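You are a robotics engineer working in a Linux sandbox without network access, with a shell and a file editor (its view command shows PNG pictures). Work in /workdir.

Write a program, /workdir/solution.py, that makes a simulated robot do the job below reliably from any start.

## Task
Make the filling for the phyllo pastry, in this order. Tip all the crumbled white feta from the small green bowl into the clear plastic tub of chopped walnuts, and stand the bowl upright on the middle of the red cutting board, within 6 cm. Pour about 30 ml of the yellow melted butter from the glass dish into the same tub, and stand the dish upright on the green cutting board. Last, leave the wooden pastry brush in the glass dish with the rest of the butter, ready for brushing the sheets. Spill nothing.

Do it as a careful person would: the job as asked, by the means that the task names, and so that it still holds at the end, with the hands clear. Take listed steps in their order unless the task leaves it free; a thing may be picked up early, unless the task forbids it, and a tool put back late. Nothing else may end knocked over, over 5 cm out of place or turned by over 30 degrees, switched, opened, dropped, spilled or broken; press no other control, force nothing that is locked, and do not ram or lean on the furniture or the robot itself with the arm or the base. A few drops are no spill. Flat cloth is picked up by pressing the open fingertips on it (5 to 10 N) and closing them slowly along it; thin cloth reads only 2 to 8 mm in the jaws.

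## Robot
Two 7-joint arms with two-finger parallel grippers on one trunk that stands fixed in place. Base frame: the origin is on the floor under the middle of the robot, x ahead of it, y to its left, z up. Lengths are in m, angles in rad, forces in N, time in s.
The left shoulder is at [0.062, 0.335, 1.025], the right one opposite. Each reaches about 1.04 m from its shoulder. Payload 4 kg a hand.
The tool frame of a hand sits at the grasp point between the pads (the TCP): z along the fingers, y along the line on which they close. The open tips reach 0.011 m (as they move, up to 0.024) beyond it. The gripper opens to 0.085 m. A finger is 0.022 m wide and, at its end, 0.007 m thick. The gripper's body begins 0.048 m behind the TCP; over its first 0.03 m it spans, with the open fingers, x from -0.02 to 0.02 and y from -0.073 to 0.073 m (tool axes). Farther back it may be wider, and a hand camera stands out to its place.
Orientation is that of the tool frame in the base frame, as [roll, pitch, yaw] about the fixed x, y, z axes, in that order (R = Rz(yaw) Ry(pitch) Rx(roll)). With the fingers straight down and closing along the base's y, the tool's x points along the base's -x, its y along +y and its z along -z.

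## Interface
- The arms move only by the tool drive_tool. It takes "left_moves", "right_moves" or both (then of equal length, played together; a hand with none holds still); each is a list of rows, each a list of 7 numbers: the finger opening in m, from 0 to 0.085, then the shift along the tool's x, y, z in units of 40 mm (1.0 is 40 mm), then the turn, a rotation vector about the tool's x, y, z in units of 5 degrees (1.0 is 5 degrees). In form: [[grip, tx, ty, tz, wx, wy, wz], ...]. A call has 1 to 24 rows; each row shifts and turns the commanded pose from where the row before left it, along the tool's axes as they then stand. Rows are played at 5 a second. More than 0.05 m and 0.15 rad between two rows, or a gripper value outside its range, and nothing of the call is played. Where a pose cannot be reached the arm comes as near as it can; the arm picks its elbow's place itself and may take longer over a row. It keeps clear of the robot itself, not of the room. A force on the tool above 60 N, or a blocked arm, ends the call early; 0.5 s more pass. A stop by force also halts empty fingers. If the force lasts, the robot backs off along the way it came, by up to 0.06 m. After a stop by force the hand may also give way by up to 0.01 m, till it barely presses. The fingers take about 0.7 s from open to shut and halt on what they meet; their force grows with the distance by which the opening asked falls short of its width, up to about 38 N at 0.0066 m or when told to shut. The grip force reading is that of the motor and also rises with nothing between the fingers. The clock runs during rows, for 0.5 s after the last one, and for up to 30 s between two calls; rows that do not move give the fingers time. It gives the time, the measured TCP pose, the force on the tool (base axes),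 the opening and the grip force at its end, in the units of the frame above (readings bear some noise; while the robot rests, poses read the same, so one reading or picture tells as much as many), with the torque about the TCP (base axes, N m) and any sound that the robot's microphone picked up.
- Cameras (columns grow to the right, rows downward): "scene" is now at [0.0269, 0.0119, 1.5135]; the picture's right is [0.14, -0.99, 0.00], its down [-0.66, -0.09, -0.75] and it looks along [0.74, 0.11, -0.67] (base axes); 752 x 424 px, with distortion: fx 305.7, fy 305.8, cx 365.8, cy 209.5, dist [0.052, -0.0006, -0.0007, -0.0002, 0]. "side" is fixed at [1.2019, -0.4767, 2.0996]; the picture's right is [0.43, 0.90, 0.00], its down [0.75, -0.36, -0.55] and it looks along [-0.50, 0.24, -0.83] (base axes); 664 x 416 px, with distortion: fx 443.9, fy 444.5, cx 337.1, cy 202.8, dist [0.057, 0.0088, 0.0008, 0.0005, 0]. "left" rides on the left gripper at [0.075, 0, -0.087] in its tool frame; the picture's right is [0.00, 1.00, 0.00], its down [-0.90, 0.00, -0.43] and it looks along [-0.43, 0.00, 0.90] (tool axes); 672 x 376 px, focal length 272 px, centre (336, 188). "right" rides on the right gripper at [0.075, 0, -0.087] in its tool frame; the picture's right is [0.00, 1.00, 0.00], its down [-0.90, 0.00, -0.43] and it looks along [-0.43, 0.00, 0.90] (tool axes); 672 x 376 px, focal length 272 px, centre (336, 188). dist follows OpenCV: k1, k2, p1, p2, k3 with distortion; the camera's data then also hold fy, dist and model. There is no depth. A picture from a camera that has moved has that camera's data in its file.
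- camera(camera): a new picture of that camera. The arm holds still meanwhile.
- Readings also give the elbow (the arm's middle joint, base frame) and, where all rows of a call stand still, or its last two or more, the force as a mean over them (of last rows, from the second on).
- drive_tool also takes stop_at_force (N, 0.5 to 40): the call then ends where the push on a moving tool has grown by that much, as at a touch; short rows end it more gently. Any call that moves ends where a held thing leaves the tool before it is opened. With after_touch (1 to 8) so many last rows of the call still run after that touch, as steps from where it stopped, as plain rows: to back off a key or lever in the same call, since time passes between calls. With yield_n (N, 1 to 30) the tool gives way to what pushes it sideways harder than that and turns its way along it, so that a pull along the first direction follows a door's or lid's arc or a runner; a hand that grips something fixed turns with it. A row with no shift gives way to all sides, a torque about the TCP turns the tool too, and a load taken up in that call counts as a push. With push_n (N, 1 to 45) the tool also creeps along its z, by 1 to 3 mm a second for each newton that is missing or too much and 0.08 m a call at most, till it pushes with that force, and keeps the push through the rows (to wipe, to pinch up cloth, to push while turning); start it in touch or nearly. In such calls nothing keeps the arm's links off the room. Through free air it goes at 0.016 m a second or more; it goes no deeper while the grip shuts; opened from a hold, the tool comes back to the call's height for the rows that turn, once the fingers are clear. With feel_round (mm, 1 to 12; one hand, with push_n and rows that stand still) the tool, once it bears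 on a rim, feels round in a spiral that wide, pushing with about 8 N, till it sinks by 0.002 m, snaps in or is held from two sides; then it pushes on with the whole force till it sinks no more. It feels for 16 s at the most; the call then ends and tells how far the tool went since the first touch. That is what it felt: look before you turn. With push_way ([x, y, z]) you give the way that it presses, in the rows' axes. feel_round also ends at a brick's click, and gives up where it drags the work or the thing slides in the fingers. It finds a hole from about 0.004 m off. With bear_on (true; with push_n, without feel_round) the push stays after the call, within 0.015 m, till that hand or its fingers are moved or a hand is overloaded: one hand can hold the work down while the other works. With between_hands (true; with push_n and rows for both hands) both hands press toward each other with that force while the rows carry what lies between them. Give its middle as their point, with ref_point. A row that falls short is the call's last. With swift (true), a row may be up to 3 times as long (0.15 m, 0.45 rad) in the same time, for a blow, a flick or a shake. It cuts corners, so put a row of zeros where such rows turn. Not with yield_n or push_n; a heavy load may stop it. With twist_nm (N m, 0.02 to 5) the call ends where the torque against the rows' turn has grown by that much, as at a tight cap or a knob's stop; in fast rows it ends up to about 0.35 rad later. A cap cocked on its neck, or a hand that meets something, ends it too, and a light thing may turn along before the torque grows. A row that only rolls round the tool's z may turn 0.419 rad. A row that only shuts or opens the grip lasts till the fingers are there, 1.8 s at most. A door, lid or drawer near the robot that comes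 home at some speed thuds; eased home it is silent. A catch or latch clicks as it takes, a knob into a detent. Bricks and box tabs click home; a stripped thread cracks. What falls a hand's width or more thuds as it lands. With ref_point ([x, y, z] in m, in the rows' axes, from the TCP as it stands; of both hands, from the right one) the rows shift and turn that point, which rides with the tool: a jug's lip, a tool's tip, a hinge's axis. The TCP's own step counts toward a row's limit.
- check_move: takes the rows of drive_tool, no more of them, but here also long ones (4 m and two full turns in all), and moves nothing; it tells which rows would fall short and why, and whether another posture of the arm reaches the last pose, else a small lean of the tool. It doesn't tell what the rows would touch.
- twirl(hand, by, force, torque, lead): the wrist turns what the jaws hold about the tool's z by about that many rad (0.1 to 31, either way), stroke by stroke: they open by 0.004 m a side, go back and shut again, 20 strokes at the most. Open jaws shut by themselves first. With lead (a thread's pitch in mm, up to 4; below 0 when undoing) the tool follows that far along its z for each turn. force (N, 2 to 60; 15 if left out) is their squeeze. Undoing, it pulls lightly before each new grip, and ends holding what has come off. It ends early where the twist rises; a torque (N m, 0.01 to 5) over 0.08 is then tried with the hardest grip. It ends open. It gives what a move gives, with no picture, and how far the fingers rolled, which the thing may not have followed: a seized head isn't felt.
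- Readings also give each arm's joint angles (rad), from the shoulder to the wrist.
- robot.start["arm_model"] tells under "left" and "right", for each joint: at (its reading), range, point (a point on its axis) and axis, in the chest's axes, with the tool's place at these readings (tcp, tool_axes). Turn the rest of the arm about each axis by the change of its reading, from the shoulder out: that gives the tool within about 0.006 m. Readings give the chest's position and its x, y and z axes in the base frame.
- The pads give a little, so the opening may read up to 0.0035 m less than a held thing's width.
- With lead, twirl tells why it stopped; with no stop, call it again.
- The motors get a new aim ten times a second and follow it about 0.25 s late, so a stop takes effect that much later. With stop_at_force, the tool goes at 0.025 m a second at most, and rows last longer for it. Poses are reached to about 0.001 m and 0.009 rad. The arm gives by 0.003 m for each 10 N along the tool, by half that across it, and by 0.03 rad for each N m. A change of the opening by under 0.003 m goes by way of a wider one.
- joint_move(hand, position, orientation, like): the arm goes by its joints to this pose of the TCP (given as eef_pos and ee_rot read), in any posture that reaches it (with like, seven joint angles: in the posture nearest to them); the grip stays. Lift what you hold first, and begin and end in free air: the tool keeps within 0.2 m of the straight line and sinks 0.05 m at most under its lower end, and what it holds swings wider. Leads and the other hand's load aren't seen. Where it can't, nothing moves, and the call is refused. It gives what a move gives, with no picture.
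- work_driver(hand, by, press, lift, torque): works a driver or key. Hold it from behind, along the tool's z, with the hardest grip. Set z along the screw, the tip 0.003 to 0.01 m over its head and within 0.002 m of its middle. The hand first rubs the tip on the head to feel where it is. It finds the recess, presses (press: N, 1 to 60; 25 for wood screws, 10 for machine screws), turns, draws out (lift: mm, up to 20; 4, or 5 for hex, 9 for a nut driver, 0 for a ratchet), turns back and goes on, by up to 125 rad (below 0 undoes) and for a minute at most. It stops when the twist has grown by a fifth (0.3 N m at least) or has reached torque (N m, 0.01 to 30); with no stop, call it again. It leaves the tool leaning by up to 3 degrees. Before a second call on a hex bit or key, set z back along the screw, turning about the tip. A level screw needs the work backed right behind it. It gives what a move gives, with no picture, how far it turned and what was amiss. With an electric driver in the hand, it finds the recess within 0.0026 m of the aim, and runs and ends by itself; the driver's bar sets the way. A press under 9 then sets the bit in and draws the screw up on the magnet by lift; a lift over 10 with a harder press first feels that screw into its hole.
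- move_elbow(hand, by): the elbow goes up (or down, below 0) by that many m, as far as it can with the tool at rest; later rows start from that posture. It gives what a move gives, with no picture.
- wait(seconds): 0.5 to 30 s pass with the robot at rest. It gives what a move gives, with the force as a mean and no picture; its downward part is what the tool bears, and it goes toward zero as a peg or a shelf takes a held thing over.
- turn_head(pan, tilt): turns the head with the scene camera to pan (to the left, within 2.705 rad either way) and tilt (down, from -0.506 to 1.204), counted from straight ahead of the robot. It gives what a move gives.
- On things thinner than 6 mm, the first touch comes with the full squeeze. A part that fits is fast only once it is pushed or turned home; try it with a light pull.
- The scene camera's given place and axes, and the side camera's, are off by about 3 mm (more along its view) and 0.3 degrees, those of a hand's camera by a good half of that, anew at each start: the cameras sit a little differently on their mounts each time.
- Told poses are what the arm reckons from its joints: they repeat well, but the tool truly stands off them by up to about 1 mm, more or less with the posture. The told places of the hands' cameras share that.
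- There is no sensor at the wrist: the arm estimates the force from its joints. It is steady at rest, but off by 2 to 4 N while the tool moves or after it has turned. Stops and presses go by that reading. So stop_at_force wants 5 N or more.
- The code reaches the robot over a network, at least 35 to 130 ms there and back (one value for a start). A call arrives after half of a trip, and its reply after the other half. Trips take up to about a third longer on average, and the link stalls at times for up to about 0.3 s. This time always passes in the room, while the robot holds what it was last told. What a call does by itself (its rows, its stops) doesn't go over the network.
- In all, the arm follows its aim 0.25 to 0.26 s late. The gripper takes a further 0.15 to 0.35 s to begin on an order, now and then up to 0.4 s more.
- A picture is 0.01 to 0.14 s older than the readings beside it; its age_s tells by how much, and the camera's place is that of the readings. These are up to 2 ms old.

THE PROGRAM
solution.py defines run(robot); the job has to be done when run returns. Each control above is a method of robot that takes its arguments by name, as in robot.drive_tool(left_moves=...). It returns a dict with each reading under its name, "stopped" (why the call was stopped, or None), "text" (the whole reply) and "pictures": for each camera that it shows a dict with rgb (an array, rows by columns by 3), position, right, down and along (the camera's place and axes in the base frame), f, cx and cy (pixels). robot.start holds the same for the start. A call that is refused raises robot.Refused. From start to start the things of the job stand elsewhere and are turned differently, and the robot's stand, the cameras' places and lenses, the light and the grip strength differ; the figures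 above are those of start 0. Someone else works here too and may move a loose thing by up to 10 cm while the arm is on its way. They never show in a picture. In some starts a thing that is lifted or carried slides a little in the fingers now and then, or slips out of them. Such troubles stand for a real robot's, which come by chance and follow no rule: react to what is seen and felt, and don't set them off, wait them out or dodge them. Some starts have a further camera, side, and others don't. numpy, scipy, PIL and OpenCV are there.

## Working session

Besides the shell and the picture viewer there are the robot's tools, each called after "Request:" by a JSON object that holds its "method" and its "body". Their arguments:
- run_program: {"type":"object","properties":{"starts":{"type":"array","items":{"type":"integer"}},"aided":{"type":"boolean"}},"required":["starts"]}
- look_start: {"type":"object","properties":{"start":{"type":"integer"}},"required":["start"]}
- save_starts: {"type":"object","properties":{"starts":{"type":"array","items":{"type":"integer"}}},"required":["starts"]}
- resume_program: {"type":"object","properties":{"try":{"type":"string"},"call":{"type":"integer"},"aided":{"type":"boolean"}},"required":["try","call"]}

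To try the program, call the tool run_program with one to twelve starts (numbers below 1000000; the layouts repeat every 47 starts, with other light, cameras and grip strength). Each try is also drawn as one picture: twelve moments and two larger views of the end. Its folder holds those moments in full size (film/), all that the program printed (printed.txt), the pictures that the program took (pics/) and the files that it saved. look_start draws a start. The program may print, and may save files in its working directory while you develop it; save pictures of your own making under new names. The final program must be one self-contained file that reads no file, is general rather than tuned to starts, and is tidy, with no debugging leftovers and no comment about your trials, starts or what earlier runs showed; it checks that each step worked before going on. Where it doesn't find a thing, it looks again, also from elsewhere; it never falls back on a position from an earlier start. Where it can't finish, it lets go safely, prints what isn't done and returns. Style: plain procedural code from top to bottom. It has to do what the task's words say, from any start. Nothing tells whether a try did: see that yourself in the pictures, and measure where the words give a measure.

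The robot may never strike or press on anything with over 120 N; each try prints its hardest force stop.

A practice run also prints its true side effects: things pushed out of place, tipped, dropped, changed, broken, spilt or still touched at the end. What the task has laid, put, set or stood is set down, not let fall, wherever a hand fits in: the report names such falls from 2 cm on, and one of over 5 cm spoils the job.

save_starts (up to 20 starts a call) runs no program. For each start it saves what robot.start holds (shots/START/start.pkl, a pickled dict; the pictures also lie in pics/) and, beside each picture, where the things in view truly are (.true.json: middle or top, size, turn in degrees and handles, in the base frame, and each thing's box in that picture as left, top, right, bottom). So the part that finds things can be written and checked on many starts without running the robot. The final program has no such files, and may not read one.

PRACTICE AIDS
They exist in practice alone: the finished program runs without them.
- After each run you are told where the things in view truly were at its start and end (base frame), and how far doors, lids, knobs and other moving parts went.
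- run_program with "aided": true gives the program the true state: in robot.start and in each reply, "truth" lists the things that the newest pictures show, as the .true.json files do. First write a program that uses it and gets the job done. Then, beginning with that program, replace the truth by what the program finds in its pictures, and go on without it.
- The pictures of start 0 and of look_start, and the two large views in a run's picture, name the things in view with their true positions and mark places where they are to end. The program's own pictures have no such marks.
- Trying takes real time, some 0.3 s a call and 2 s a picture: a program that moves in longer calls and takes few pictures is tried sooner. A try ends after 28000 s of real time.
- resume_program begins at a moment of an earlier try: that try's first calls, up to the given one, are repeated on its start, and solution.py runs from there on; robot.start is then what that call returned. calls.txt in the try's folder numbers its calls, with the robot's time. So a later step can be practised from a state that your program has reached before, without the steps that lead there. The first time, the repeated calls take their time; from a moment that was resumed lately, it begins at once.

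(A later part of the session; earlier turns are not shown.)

```bash
cd /workdir; wc -l src/*.py; cat src/a_head.py src/b_vision.py
```

```text
  156 src/a_head.py
  298 src/b_vision.py
  160 src/c_motion.py
  552 src/d_job.py
 1166 total
"""Makes the phyllo filling: the feta and 30 ml of butter go into the tub of walnuts.

Poses are 4 x 4 matrices in the base frame. A vessel's frame lies in the middle of its rim.
The brush's frame lies in its middle, with x toward the bristles. A "hold" is the pose of the
tool in the frame of the thing that it grips.
"""
from itertools import product
from types import SimpleNamespace

import cv2
import numpy as np
from numpy.linalg import inv, norm
from scipy import ndimage
from scipy.spatial.transform import Rotation

DEG = np.pi / 180
UP = np.array([0.0, 0.0, 1.0])

# The things of the job. An outline lists (radius, height) down a vessel, or (x, half width) along the brush.
COUNTER = 0.94
FREE_AIR = COUNTER + 0.105
RED = SimpleNamespace(name="red board", size=(0.405, 0.276), top=COUNTER + 0.012)
GREEN = SimpleNamespace(name="green board", size=(0.400, 0.305), top=COUNTER + 0.016)
TUB = SimpleNamespace(name="tub", radius=0.061, height=0.083)
BOWL = SimpleNamespace(
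    name="bowl", radius=0.046, height=0.056, wall=0.044, lean=10 * DEG, deepest=0.019,
    outline=np.array([(0.046, 0), (0.042, -0.026), (0.026, -0.056)]),
    pitches=(42, 48, 36, 55, 30), lip=35 * DEG, lead=-0.02, dry_tilt=52 * DEG, full_tilt=132 * DEG)
DISH = SimpleNamespace(
    name="dish", radius=0.0612, height=0.054, wall=0.059, lean=15 * DEG, deepest=0.03,
    outline=np.array([(0.0625, 0), (0.053, -0.034), (0.046, -0.054)]),
    pitches=(48, 44, 55, 40, 36), lip=25 * DEG, lead=0.01, dry_tilt=22 * DEG, full_tilt=42 * DEG)
DISH_FLOOR, DISH_FLARE = -0.047, 0.287
BRUSH = SimpleNamespace(
    name="brush", height=0.005, tip=0.115, grip=-0.065, ferrule=0.04,
    outline=np.array([(-0.1145, 0), (-0.108, 0.007), (-0.085, 0.0117), (-0.055, 0.0115), (-0.017, 0.007),
                      (0, 0.01), (0.013, 0.0197), (0.066, 0.0197), (0.113, 0.0235), (0.114, 0)]))
BUTTER_ML = 30

# The robot. HAND_BALLS covers the hand with spheres (x, y, z, radius) in the tool frame.
OUTWARD = {"left": 1, "right": -1}
SHOULDER = {hand: np.array([0.06, 0.33 * sign, 1.025]) for hand, sign in OUTWARD.items()}
UPPER_ARM, FOREARM, HAND_LENGTH = 0.4208, 0.3143, 0.3095
HAND_BALLS = np.array([
    (0, 0.017, 0.008, 0.011), (0, -0.017, 0.008, 0.011), (0, 0.036, -0.032, 0.015),
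    (0, -0.036, -0.032, 0.015), (0, 0.045, -0.07, 0.025), (0, -0.045, -0.07, 0.025),
    (0, 0, -0.11, 0.04), (0.08, 0, -0.098, 0.032), (0.056, 0.028, -0.165, 0.027),
    (0.056, -0.028, -0.165, 0.027), (0, 0, -0.17, 0.05), (0, 0, -0.24, 0.06), (0, 0, -0.31, 0.07)])
LENS, LENS_AXIS = np.array([0.075, 0, -0.087]), np.array([-0.43, 0, 0.903])
RIM_OPENING, HANDLE_OPENING = 0.026, 0.04

# What is known at the moment; run() fills it in.
now = SimpleNamespace()


class Setback(Exception):
    """A step did not go as planned."""


# ---------------------------------------------------------------- geometry

def unit(vectors):
    return vectors / (norm(vectors, axis=-1, keepdims=True) + 1e-12)


def ramp(x, low, high):
    """0 up to low and 1 from high on, whichever of the two is larger."""
    return np.clip((x - low) / (high - low), 0, 1)


def heading(angle):
    return np.stack([np.cos(angle), np.sin(angle), np.zeros_like(angle)], -1)


def bearing(vectors):
    return np.arctan2(vectors[..., 1], vectors[..., 0])


def all_round(count):
    return np.arange(count) * 2 * np.pi / count


def shifted(shift):
    pose = np.tile(np.eye(4), np.shape(shift)[:-1] + (1, 1))
    pose[..., :3, 3] = shift
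    return pose


def turned(vector):
    vector = np.asarray(vector, float)
    pose = shifted(np.zeros_like(vector))
    pose[..., :3, :3] = Rotation.from_rotvec(vector.reshape(-1, 3)).as_matrix().reshape(vector.shape + (3,))
    return pose


def yawed(angle):
    return turned(np.multiply.outer(angle, UP))


def pitched(angle):
    return turned(np.multiply.outer(angle, [0, 1, 0]))


def raised(pose, height):
    return shifted(UP * height) @ pose


def pointing(yaw, pitch):
    """The tool's turn with the fingers along yaw, pitch below level, and the camera on top."""
    return yawed(yaw) @ pitched(np.add(pitch, np.pi / 2)) @ yawed(np.pi)


def placed(pose, points):
    return np.asarray(points) @ pose[:3, :3].T + pose[:3, 3]


def step_between(start, end):
    step = inv(start) @ end
    return step[:3, 3], Rotation.from_matrix(step[:3, :3]).as_rotvec()


def blend(start, end, share):
    shift, turn = step_between(start, end)
    return start @ shifted(shift * share) @ turned(turn * share)


def tilt_of(pose):
    return np.arccos(min(1.0, pose[2, 2]))


def where(thing):
    return now.poses[thing.name][:3, 3]


def margin_on(board, points):
    """How far the points lie inside the board's edges."""
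    local = placed(inv(now.poses[board.name]), points)
    return (np.array(board.size) / 2 - abs(local[..., :2])).min(-1)


def standing(thing, points):
    """The points, brought to the height of the thing's frame when it rests there."""
    points = np.array(points, float)
    ground = np.full(points.shape[:-1], COUNTER)
    for board in (RED, GREEN):
        ground = np.where(margin_on(board, points) > 0, board.top, ground)
    points[..., 2] = ground + thing.height
    return points


def gap_to_brush(brush, points):
    """Level distance from the points to the brush's middle line."""
    local = placed(inv(brush), points)
    return np.hypot(np.maximum(0, abs(local[..., 0]) - BRUSH.tip), local[..., 1])


# ---------------------------------------------------------------- reading pictures

def project(picture, points):
    offset = np.asarray(points) - picture["position"]
    depth = np.maximum(offset @ picture["along"], 1e-3)
    x, y = offset @ picture["right"] / depth, offset @ picture["down"] / depth
    if "dist" in picture:
        k1, k2, p1, p2, k3 = picture["dist"]
        r2 = np.minimum(x * x + y * y, 4)
        gain = 1 + r2 * (k1 + r2 * (k2 + r2 * k3))
        x, y = x * gain + 2 * p1 * x * y + p2 * (r2 + 2 * x * x), y * gain + 2 * p2 * x * y + p1 * (r2 + 2 * y * y)
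    return np.stack([picture["cx"] + picture["f"] * x, picture["cy"] + picture.get("fy", picture["f"]) * y], -1) - 0.5


def sample(image, pixels):
    grid = np.clip(pixels, -9, 9999).astype(np.float32).reshape(-1, pixels.shape[-2], 2)
    parts = [cv2.remap(image, part, None, cv2.INTER_LINEAR) for part in np.array_split(grid, len(grid) // 30000 + 1)]
    return np.concatenate(parts).reshape(pixels.shape[:-1] + image.shape[2:])


def ring(radius, height=0.0, count=20):
    return radius * heading(all_round(count)) + height * UP


def blurred(image, sigma):
    return cv2.GaussianBlur(image, (0, 0), sigma)


def finger_shapes(hand):
    """Point clouds of the fingers, which hide part of the hand's view."""
    tool, half = tool_pose(hand), now.readings[hand + "_gripper_width"] / 2
    tip = 0.023 - 0.013 * (abs(half) / 0.0425) ** 2.5
    finger = [(0, 0), (0.008, 0), (0.013, -0.02), (0.013, -0.08), (0, -0.08)]
    knuckle = [(0.002, -0.045), (0.034, -0.045), (0.052, -0.075), (0.002, -0.075)]
    return [placed(tool, [(x, side * (half + y), tip + z) for y, z in part for x in (-0.012, 0.012)])
            for part in (finger, knuckle) for side in (1, -1)]


def masked(picture, shapes):
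    """The picture with the outlines of the shapes marked as hidden."""
    hidden = np.zeros(picture["open"].shape, np.uint8)
    for shape in shapes:
        cv2.fillConvexPoly(hidden, cv2.convexHull(np.round(project(picture, shape)).astype(np.int32)), 1)
    hidden = cv2.dilate(hidden, np.ones((7, 7), np.uint8), borderValue=1)
    return {**picture, "open": picture["open"] * (1 - hidden)}


def with_materials(picture):
    """The picture with maps, from 0 to 1, of how much each pixel looks like each material."""
    smooth = blurred(picture["rgb"].astype(np.float32), 0.8)
    red, green, blue = cv2.split(smooth)
    warmth = (red - green) / (red + green + 10)
    yellow = (np.minimum(red, green) - blue) / (np.maximum(red, green) + 15)
    down, across = np.gradient(np.log(smooth.mean(2) + 20))
    xx, yy, xy = blurred(across * across, 2), blurred(down * down, 2), blurred(across * down, 2)
    grain = np.sqrt(np.maximum(0, (xx + yy) / 2 - np.hypot((xx - yy) / 2, xy)))
    return {
        **picture, "smooth": smooth, "yellow": yellow, "open": np.ones_like(red),
        RED.name: ramp(warmth, 0.2, 0.26) * ramp(red, 70, 100) * ramp(yellow, 0.26, 0.2),
        GREEN.name: ramp(warmth, -0.12, -0.18) * ramp(green, 50, 80),
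        "olive": ramp(yellow, 0.28, 0.42) * ramp(warmth, 0.02, -0.01) * ramp(warmth, -0.2, -0.14),
        "butter": (ramp(yellow, 0.33, 0.48) * ramp(warmth, -0.04, -0.01) * ramp(warmth, 0.14, 0.1)
                   * ramp(red, 100, 140)),
        "glare": ramp(smooth.min(2), 150, 210),
        "crumbs": ramp(grain, 0.015, 0.04) * ramp(blurred(yellow, 2), 0.14, 0.22),
        "wood": ramp(yellow, 0.19, 0.32) * ramp(warmth, 0.03, 0.07) * ramp(warmth, 0.32, 0.24) * ramp(red, 60, 100)}


def take_picture(camera):
    picture = with_materials(now.robot.camera(camera=camera)["pictures"][camera])
    return masked(picture, finger_shapes(camera) if camera in SHOULDER else [])


def share_of(picture, material, poses, points):
    """For each pose: which share of these points of it shows the material. Hidden ones count for little."""
    pixels = project(picture, points @ np.swapaxes(poses[:, :3, :3], 1, 2) + poses[:, None, :3, 3])
    seen = sample(picture["open"], pixels)
    return (sample(picture[material], pixels) * seen).mean(1) / (0.25 + 0.75 * seen.mean(1))


def brush_likeness(picture, poses, margin, up_to=BRUSH.tip):
    """For each pose: how much more wood shows a margin inside of the brush's outline than outside of it."""
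    marks = np.append(0, np.cumsum(norm(np.diff(BRUSH.outline, axis=0), axis=1)))
    edge = np.column_stack([np.interp(np.arange(0, marks[-1], 2.5 * margin), marks, c) for c in BRUSH.outline.T])
    edge = np.pad(edge[edge[:, 0] < up_to], ((0, 0), (0, 1)), constant_values=0.001)
    edge = np.vstack([edge[:0:-1] * [1, -1, 1], edge])
    outward = margin * np.cross(UP, unit(np.gradient(edge, axis=0)))
    return share_of(picture, "wood", poses, edge - outward) - share_of(picture, "wood", poses, edge + outward)


def likeness(picture, thing, poses):
    """For each pose: how much the picture looks like the thing standing there, from 0 to 1."""
    if thing is BRUSH:
        return brush_likeness(picture, poses, 0.004)
    if thing is BOWL:
        return (share_of(picture, "olive", poses, ring(0.041, -0.003))
                - share_of(picture, "olive", poses, ring(0.054, -0.003)))
    if thing is DISH:
        pool = np.vstack([ring(0.043, -0.034), ring(0.025, -0.034, 8)])
        butter = share_of(picture, "butter", poses, pool)
        return (butter + np.minimum(2 * butter, 0.7 * share_of(picture, "glare", poses, pool))
                - share_of(picture, "butter", poses, ring(0.06, -0.036)))
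    heap, around = np.vstack([ring(0.038, -0.06), ring(0.018, -0.06, 8)]), ring(0.058, -0.06)
    return (share_of(picture, "crumbs", poses, heap) - 0.5 * share_of(picture, "crumbs", poses, around)
            - share_of(picture, "olive", poses, np.vstack([heap, ring(0.047, -0.06)])))


def square(reach, step):
    line = np.arange(-reach, reach + step / 2, step)
    return np.stack(np.meshgrid(line, line, [0]), -1).reshape(-1, 3)


def best_match(picture, thing, near, reach):
    """The likeliest pose of the resting thing within reach of a point, and its likeness."""
    spots, yaws = standing(thing, near + square(reach, 0.008)), np.zeros(1)
    if thing is BRUSH:
        wooden = share_of(picture, "wood", shifted(spots), ring(0.004, 0, 3))
        spots, yaws = spots[np.argsort(-wooden)[:400]], all_round(60)
    poses = (shifted(spots)[:, None] @ yawed(yaws)).reshape(-1, 4, 4)
    best = poses[likeness(picture, thing, poses).argmax()]
    shifts, turns = square(0.012, 0.0015), np.zeros(1)
    if thing is BRUSH:
        shifts, turns = shifts * [1.7, 0.6, 0], np.arange(-6, 7) * DEG
    poses = (best @ shifted(shifts)[:, None] @ yawed(turns)).reshape(-1, 4, 4)
    scores = brush_likeness(picture, poses, 0.002) if thing is BRUSH else likeness(picture, thing, poses)
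    scores = scores.reshape(len(shifts), len(turns))
    weights = np.exp((scores - scores.max()) / 0.02)
    weights /= weights.sum()
    best = best @ shifted(weights.sum(1) @ shifts) @ yawed(weights.sum(0) @ turns)
    return best, likeness(picture, thing, best[None])[0]


P = SimpleNamespace(w=0.004, b=4, n=4, e=3, s=1.5)


def rim_evidence(picture, vessel, pixels, normals, widths):
    """How much the picture looks like the vessel's rim at each of the pixels.

    The bowl's rim is the edge of its green; a clear vessel's is a band unlike both of its sides.
    """
    shades = np.log(picture["smooth"] + 20) @ np.float32([[1 / 3, -2.5, -0.8], [1 / 3, 2.5, -0.8], [1 / 3, 0, 1.6]])
    along = (normals[:, ::-1] * [1, -1])[:, None]
    offsets = ([0 * widths - 1.5, 0 * widths + 1.5] if vessel is BOWL
               else [-0.2 * widths, -0.5 * widths - 1.2, 0.2 * widths, 0.5 * widths + 1.2])
    seen = [np.median([sample(shades, pixels + (normals * offset[:, None])[:, None] + step * along)
                       for step in (-2, 0, 2)], 0) for offset in offsets]
    if vessel is BOWL:
        green = [sample(picture["olive"], pixels + step * normals[:, None]) for step in (-2.5, 2.5)]
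        contrast = norm(seen[0] - seen[1], axis=-1)
        return contrast / (contrast + 0.3) * (0.3 + 0.7 * green[0]) * (1 - 0.6 * green[1])
    inner, outer = seen[0] - seen[1], seen[2] - seen[3]
    contrast = (np.minimum(norm(inner, axis=-1), norm(outer, axis=-1))
                * np.clip((unit(inner) * unit(outer)).sum(-1), 0, 1))
    return contrast / (contrast + 0.12) * (1 - 0.7 * sample(picture["butter"], pixels))


def nudged(vessel, pose, change):
    """The pose shifted along its axes and tilted about the place on the rim where the fingers would be."""
    pivot = shifted([-vessel.radius, 0, 0])
    return pose @ pivot @ shifted(change[:3]) @ turned([change[3], change[4], 0]) @ inv(pivot)


def dish_radius(height):
    return DISH.wall + DISH_FLARE * height


def outlines(vessel, pose, level):
    """The vessel's rim and the line where butter meets its wall, if that has a level on its axis."""
    spokes = ring(1, 0, 120)
    lines = [vessel.radius * spokes]
    if level:
        rises = spokes @ pose[2, :3, None]
        heights = (level * pose[2, 2] - DISH.wall * rises) / (pose[2, 2] + DISH_FLARE * rises)
        lines.append(dish_radius(heights) * spokes + heights * UP)
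    return placed(pose, lines)


def butter_evidence(picture, pixels, normals):
    """How much the picture looks like the edge of the butter at each of the pixels."""
    outward = normals[:, None]
    drop = sample(picture["smooth"], pixels - 1.5 * outward) - sample(picture["smooth"], pixels + 1.5 * outward)
    edge = np.maximum(0, np.minimum(drop[..., 1], drop[..., 1] - drop[..., 2]))
    return edge / (0.5 * edge + 60) * sample(picture["butter"], pixels - 4 * outward)


def fit_rim(picture, vessel, pose, doubt, level=0.0):
    """Fits the vessel's pose to its rim in the picture, and with it the butter's level if one is given.

    The doubt is how far the given pose may be off in x, y, z and in its two tilts.
    """
    doubt, chance = np.append(doubt, 0.004 * bool(level)), np.random.default_rng(0)
    for shrink in (1, 0.3):
        pixels = project(picture, outlines(vessel, pose, level))
        normals = unit(np.roll(pixels, -1, 1) - np.roll(pixels, 1, 1))[..., ::-1] * [-1, 1]
        moved = project(picture, [outlines(vessel, nudged(vessel, pose, nudge), level and level + nudge[5])
                                  for nudge in 1e-4 * np.eye(6)])
        slopes = np.moveaxis(((moved - pixels) * normals).sum(-1), 0, -1) / 1e-4
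        widths, slopes = P.w * norm(slopes[0, :, :3], axis=1), np.vstack(slopes) * doubt * shrink
        seen = sample(picture["open"], pixels).ravel() > 0.99
        if seen.mean() < 0.2:
            return SimpleNamespace(pose=pose, level=level, strength=0.0)
        span = int(np.clip(2.5 * np.median(norm(slopes[seen], axis=1)) + 4, 6, 60))
        offsets, each = np.arange(-span, span + 0.1, 0.5), np.arange(len(slopes))
        across = pixels[:, :, None] + normals[:, :, None] * offsets[:, None]
        seen = np.vstack(sample(picture["open"], across) > 0.99)
        evidence = [rim_evidence(picture, vessel, across[0], normals[0], widths)]
        evidence = np.vstack(evidence + [butter_evidence(picture, line, normals[1]) for line in across[1:]]) * seen
        changes = np.zeros((1, 6))
        for scatter, blur in ((1, P.b), (0.4, 3), (0.15, 2), (0.06, 1.5)):
            changes = np.vstack([changes, chance.choice(changes, 2000) + scatter * chance.standard_normal((2000, 6))])
            hits = np.clip(np.round(2 * (changes @ slopes.T + span)).astype(int), 0, len(offsets) - 1)
            scores = ndimage.gaussian_filter1d(np.where(seen, evidence, 0.15), blur, axis=1)[each, hits].mean(1)
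            changes = changes[np.argsort(0.003 * shrink * (changes ** 2).sum(1) - scores)[:25]]
        change = changes[0]
        for _ in range(P.n):
            expected = slopes @ change
            pull = evidence ** P.e * np.exp(-0.5 * ((offsets - expected[:, None]) / P.s) ** 2)
            misses = (pull * offsets).sum(1) / (pull.sum(1) + 1e-9) - expected
            hits = np.clip(np.round(2 * (expected + span)).astype(int), 0, len(offsets) - 1)
            weighted = slopes.T * pull.sum(1) ** (1 / P.e) / (1 + misses ** 2)
            change = change + np.linalg.solve(weighted @ slopes + 0.01 * np.eye(6), weighted @ misses)
        change = change * doubt * shrink
        pose, level = nudged(vessel, pose, change), level + change[5]
    return SimpleNamespace(pose=pose, level=level, strength=evidence[each, hits].sum() / max(30, seen[each, hits].sum()), misses=misses, ev=evidence[each, hits])


def recognise(picture, thing, near, reach):
    """Notes where the resting thing is, if the picture shows it beyond doubt. Tells whether it does."""
    pose, score = best_match(picture, thing, near, reach)
    sure = score > 0.35
    if thing is not BRUSH:
        fitted, strength = fit_rim(picture, thing, pose, (0.005, 0.005, 0.003, 0, 0))
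        pose = shifted(picture["along"] * (pose[2, 3] - fitted[2, 3]) / picture["along"][2]) @ fitted
        middle = project(picture, pose[:3, 3])
        sure = sure and strength > 0.25 and min(*middle, *(picture["open"].shape[::-1] - middle)) > 0
    if sure:
        now.poses[thing.name] = pose
    return sure


def glimpse(picture, thing, near, reach):
    """Notes roughly where the thing is, if the picture shows it from afar. Tells whether it does."""
    pose, score = best_match(picture, thing, near, reach)
    if score > 0.3:
        now.poses[thing.name] = pose
    return score > 0.3


def recognise_board(picture, board):
    """Notes the board's pose, with x along its length, if the picture shows all of its extent."""
    grid = square(1.1, 0.003) + [0.3, 0, board.top]
    side = round(len(grid) ** 0.5)
    coloured = sample(picture[board.name], project(picture, grid.reshape(side, side, 3))) > 0.5
    coloured = ndimage.binary_opening(coloured, iterations=2)
    patches = ndimage.label(ndimage.binary_dilation(coloured, iterations=2))[0] * coloured
    if not coloured.any():
        return False
    points = grid[patches.ravel() == np.bincount(patches[coloured]).argmax(), :2]
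    middle, size, angle = cv2.minAreaRect(points.astype(np.float32))
    if abs(np.sort(size)[::-1] - board.size).max() > 0.03:
        return False
    now.poses[board.name] = shifted([*middle, board.top]) @ yawed((angle + 90 * (size[0] < size[1])) * DEG)
    return True


def butter_below(level, tilt=0.0):
    """The millilitres in the tilted dish when the butter stands at a level above the middle of its rim."""
    heights, step = np.linspace(DISH_FLOOR, 0, 470, retstep=True)
    radii = dish_radius(heights)
    cut = np.clip((np.cos(tilt) * heights - level) / max(np.sin(tilt), 0.01) / radii, -1, 1)
    return 1e6 * step * (radii ** 2 * (np.arccos(cut) - cut * np.sqrt(1 - cut ** 2))).sum()


def butter_in(picture, dish):
    """The millilitres in the upright dish, from the line where the butter meets its far wall, or None."""
    levels = np.arange(DISH_FLOOR + 0.002, -0.012, 0.0001)
    spokes = heading(all_round(90))
    heights = levels - np.outer(spokes @ dish[2, :3], dish_radius(levels))
    points = placed(dish, spokes[:, None] * dish_radius(heights)[..., None] + heights[..., None] * UP)
    inward = (np.sin(DISH.lean) * UP - np.cos(DISH.lean) * spokes) @ dish[:3, :3].T
    facing = (unit(picture["position"] - points[:, 0]) * inward).sum(1) > 0.35
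    pixels = project(picture, points[facing])
    upward = unit(pixels[:, -1:] - pixels[:, :1])
    drop = sample(picture["smooth"], pixels - 1.5 * upward) - sample(picture["smooth"], pixels + 1.5 * upward)
    edges = np.maximum(0, np.minimum(drop[..., 1], drop[..., 1] - drop[..., 2]))
    edges *= sample(picture["butter"], pixels - 3 * upward) * (sample(picture["open"], pixels) > 0.99)
    edges *= abs(levels - levels[edges.sum(0).argmax()]) < 0.003
    edges = ndimage.gaussian_filter1d(edges, 3, axis=1)
    clear = edges.max(1) > max(12, 0.7 * np.percentile(edges.max(1), 88))
    return butter_below(np.median(levels[edges[clear].argmax(1)])) if clear.sum() > 3 else None


def feta_in(picture, bowl):
    """Whether the upright bowl shows crumbs on its smooth floor."""
    floor = np.vstack([ring(0.006, -0.045, 8), ring(0.012, -0.045)])
    return share_of(picture, "crumbs", bowl[None], floor)[0] > 0.25
```

```bash
cd /workdir; cat src/c_motion.py
```

```text
# ---------------------------------------------------------------- moving the arms

def tool_pose(hand):
    turn = Rotation.from_euler("xyz", now.readings[hand + "_ee_rot"]).as_rotvec()
    return shifted(now.readings[hand + "_eef_pos"]) @ turned(turn)


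def wrist_of(hand, poses):
    """Where the wrist is, seen from the shoulder."""
    return poses[..., :3, 3] - HAND_LENGTH * poses[..., :3, 2] - SHOULDER[hand]


def balls_of(poses):
    return HAND_BALLS[:, :3] @ np.swapaxes(poses[..., :3, :3], -1, -2) + poses[..., None, :3, 3]


def other_vessels(thing):
    return [v for v in (TUB, BOWL, DISH) if v is not thing and v.name in now.poses]


def effort(hand, poses, thing=None):
    """How near each tool pose comes to the arm's limits or to anything but the thing in hand.

    It is infinite where the pose will not do.
    """
    wrist = wrist_of(hand, poses)
    span, out = norm(wrist, axis=-1), norm(wrist[..., :2], axis=-1)
    at_wrist = np.arccos(np.clip((span ** 2 + FOREARM ** 2 - UPPER_ARM ** 2) / (2 * span * FOREARM), -1, 1))
    joint = inv(pointing(bearing(wrist), at_wrist - np.arctan2(wrist[..., 2], out))) @ poses
    bend = np.arccos(np.clip(joint[..., 2, 2], -1, 1))
    roll = np.arctan2(joint[..., 1, 0] - joint[..., 0, 1], joint[..., 0, 0] + joint[..., 1, 1])
    balls = balls_of(poses)
    gaps = np.minimum(balls[..., 2] - COUNTER + 0.002, balls[..., 0] - 0.04)
    for vessel in other_vessels(thing):
        offset = balls - where(vessel)
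        beside = np.maximum(0, norm(offset[..., :2], axis=-1) - vessel.radius)
        gaps = np.minimum(gaps, np.hypot(beside, np.maximum(0, offset[..., 2])) - 0.008)
    loads = np.array([
        ramp(span, 0.69, 0.728), ramp(span, 0.40, 0.29), ramp(out, 0.24, 0.10), ramp(bend, 1.2, 1.97),
        ramp(abs(roll), 1.5, 2.9), ramp((gaps - HAND_BALLS[:, 3]).min(-1), 0.02, 0)])
    return np.where(loads.max(0) < 1, (loads ** 2).sum(0), np.inf)


def cheapest(costs, count):
    """Indices of the lowest finite costs, lowest first."""
    order = np.argsort(costs, axis=None)[:count]
    return [np.unravel_index(i, costs.shape) for i in order if np.isfinite(costs.flat[i])]


def rows_along(poses, opening):
    steps = [step_between(start, end) for start, end in zip(poses, poses[1:])]
    return [[opening, *(shift / 0.04).tolist(), *(turn / (5 * DEG)).tolist()] for shift, turn in steps]


def in_reach(hand, way):
    rows = rows_along([tool_pose(hand), *way], now.opening[hand])
    return "every row is in reach" in now.robot.check_move(**{hand + "_moves": rows})["text"]


def drive(hand, way, speed, spin, **options):
    """Leads the tool through the poses, easing in and out. Gives why it stopped early, if it did."""
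    way = [tool_pose(hand), *way]
    steps = [step_between(start, end) for start, end in zip(way, way[1:])]
    marks = np.cumsum([0] + [5 * max(norm(shift) / speed, norm(turn) / spin, 1e-6) for shift, turn in steps])
    calls = int(np.ceil(marks[-1] / 21))
    count = int(np.ceil(marks[-1] / calls + 3))
    pace = np.minimum(4, np.minimum(np.arange(count) + 1, count - np.arange(count)))
    for call in range(calls):
        poses = [tool_pose(hand)]
        for at in np.interp((call + np.cumsum(pace) / pace.sum()) / calls, marks / marks[-1], range(len(way))):
            leg = min(int(at), len(way) - 2)
            poses.append(blend(way[leg], way[leg + 1], at - leg))
        now.readings = now.robot.drive_tool(**{hand + "_moves": rows_along(poses, now.opening[hand])}, **options)
        if now.readings["stopped"]:
            break
    return now.readings["stopped"]


def move(hand, way, speed=0.24, spin=0.72):
    """Like drive, but the tool has to come to rest at the end of the way, and with what it held."""
    stopped = drive(hand, way, speed, spin)
    if not stopped and norm(step_between(way[-1], tool_pose(hand))[0]) > 0.003:
        now.readings = now.robot.wait(seconds=1)
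    if now.held and (now.readings[hand + "_gripper_width"] < 0.002 or "left the tool" in (stopped or "")):
        lost, now.held = now.held, None
        raise Setback(f"the {lost.name} slipped out of the fingers")
    shift, turn = step_between(way[-1], tool_pose(hand))
    if stopped or norm(shift) > 0.012 or norm(turn) > 4 * DEG:
        raise Setback(stopped or f"the {hand} hand fell short")


def set_fingers(hand, opening):
    now.opening[hand] = opening
    now.readings = now.robot.drive_tool(**{hand + "_moves": [[opening, 0, 0, 0, 0, 0, 0]]})
    return now.readings[hand + "_gripper_width"]


def aloft(hand, pose, thing=None, hold=None):
    """The pose, raised till hand and load are in free air, and drawn in as far as the reach demands."""
    lowest = (balls_of(pose)[:, 2] - HAND_BALLS[:, 3]).min()
    if thing is BRUSH:
        lowest = min(lowest, placed(pose @ inv(hold), [BRUSH.tip, 0, -0.03])[2])
    elif thing:
        lowest = min(lowest, (pose @ inv(hold))[2, 3] - thing.height)
    rise = max(0, FREE_AIR - lowest)
    wrist = wrist_of(hand, pose)
    farthest = np.sqrt(max(0.01, max(norm(wrist) - 0.1 * rise, 0.69) ** 2 - (wrist[2] + rise) ** 2))
    return shifted(UP * rise - heading(bearing(wrist)) * max(0, norm(wrist[:2]) - farthest)) @ pose


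def route(hand, start, goal, thing=None, hold=None):
    """Up into free air, round the shoulder, and down to the goal."""
    ends = [aloft(hand, pose, thing, hold) for pose in (start, goal)]
    angles = [bearing(wrist_of(hand, pose)) for pose in ends]
    shoulder, wrist = shifted(SHOULDER[hand]), shifted([0, 0, HAND_LENGTH])
    first, last = [inv(shoulder @ yawed(angle)) @ pose @ inv(wrist) for angle, pose in zip(angles, ends)]
    sweep = [shoulder @ yawed(np.interp(share, (0, 1), angles)) @ blend(first, last, share) @ wrist
             for share in np.linspace(0, 1, 5)]
    return [aloft(hand, pose, thing, hold) for pose in sweep] + [goal]


def route_to(hand, goal):
    return route(hand, tool_pose(hand), goal, now.held, now.hold)


def swing(hand, goal):
    """Takes the empty hand to a pose high in the air by the joints, which also unwinds the arm."""
    start = tool_pose(hand)
    if start[2, 3] < FREE_AIR + 0.14:
        high = aloft(hand, start)
        drive(hand, [high, raised(high, FREE_AIR + 0.16 - high[2, 3])], 0.24, 0.72)
    now.readings = now.robot.joint_move(
        hand=hand, position=goal[:3, 3].tolist(),
        orientation=Rotation.from_matrix(goal[:3, :3]).as_euler("xyz").tolist(),
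        like=[-float(bearing(wrist_of(hand, goal))), 0.3, 0, 1.2, 0, 1.3, 0])
    if now.readings["stopped"]:
        raise Setback(now.readings["stopped"])


def park(hand, unwind=False):
    """Takes the empty hand up and aside, out of the other's way and out of the head's view."""
    rest = shifted([0.36, 0.66 * OUTWARD[hand], 1.25]) @ pointing(0.83 * OUTWARD[hand], 65 * DEG)
    way = route_to(hand, rest)
    if unwind or not in_reach(hand, way):
        swing(hand, rest)
    else:
        move(hand, way)
    now.out.discard(hand)


def travel(hand, goal):
    """Takes the empty hand to the goal, once the other is parked."""
    for other in now.out - {hand}:
        park(other)
    if not in_reach(hand, route_to(hand, goal)):
        park(hand, unwind=True)
    now.out.add(hand)
    move(hand, route_to(hand, goal))
```

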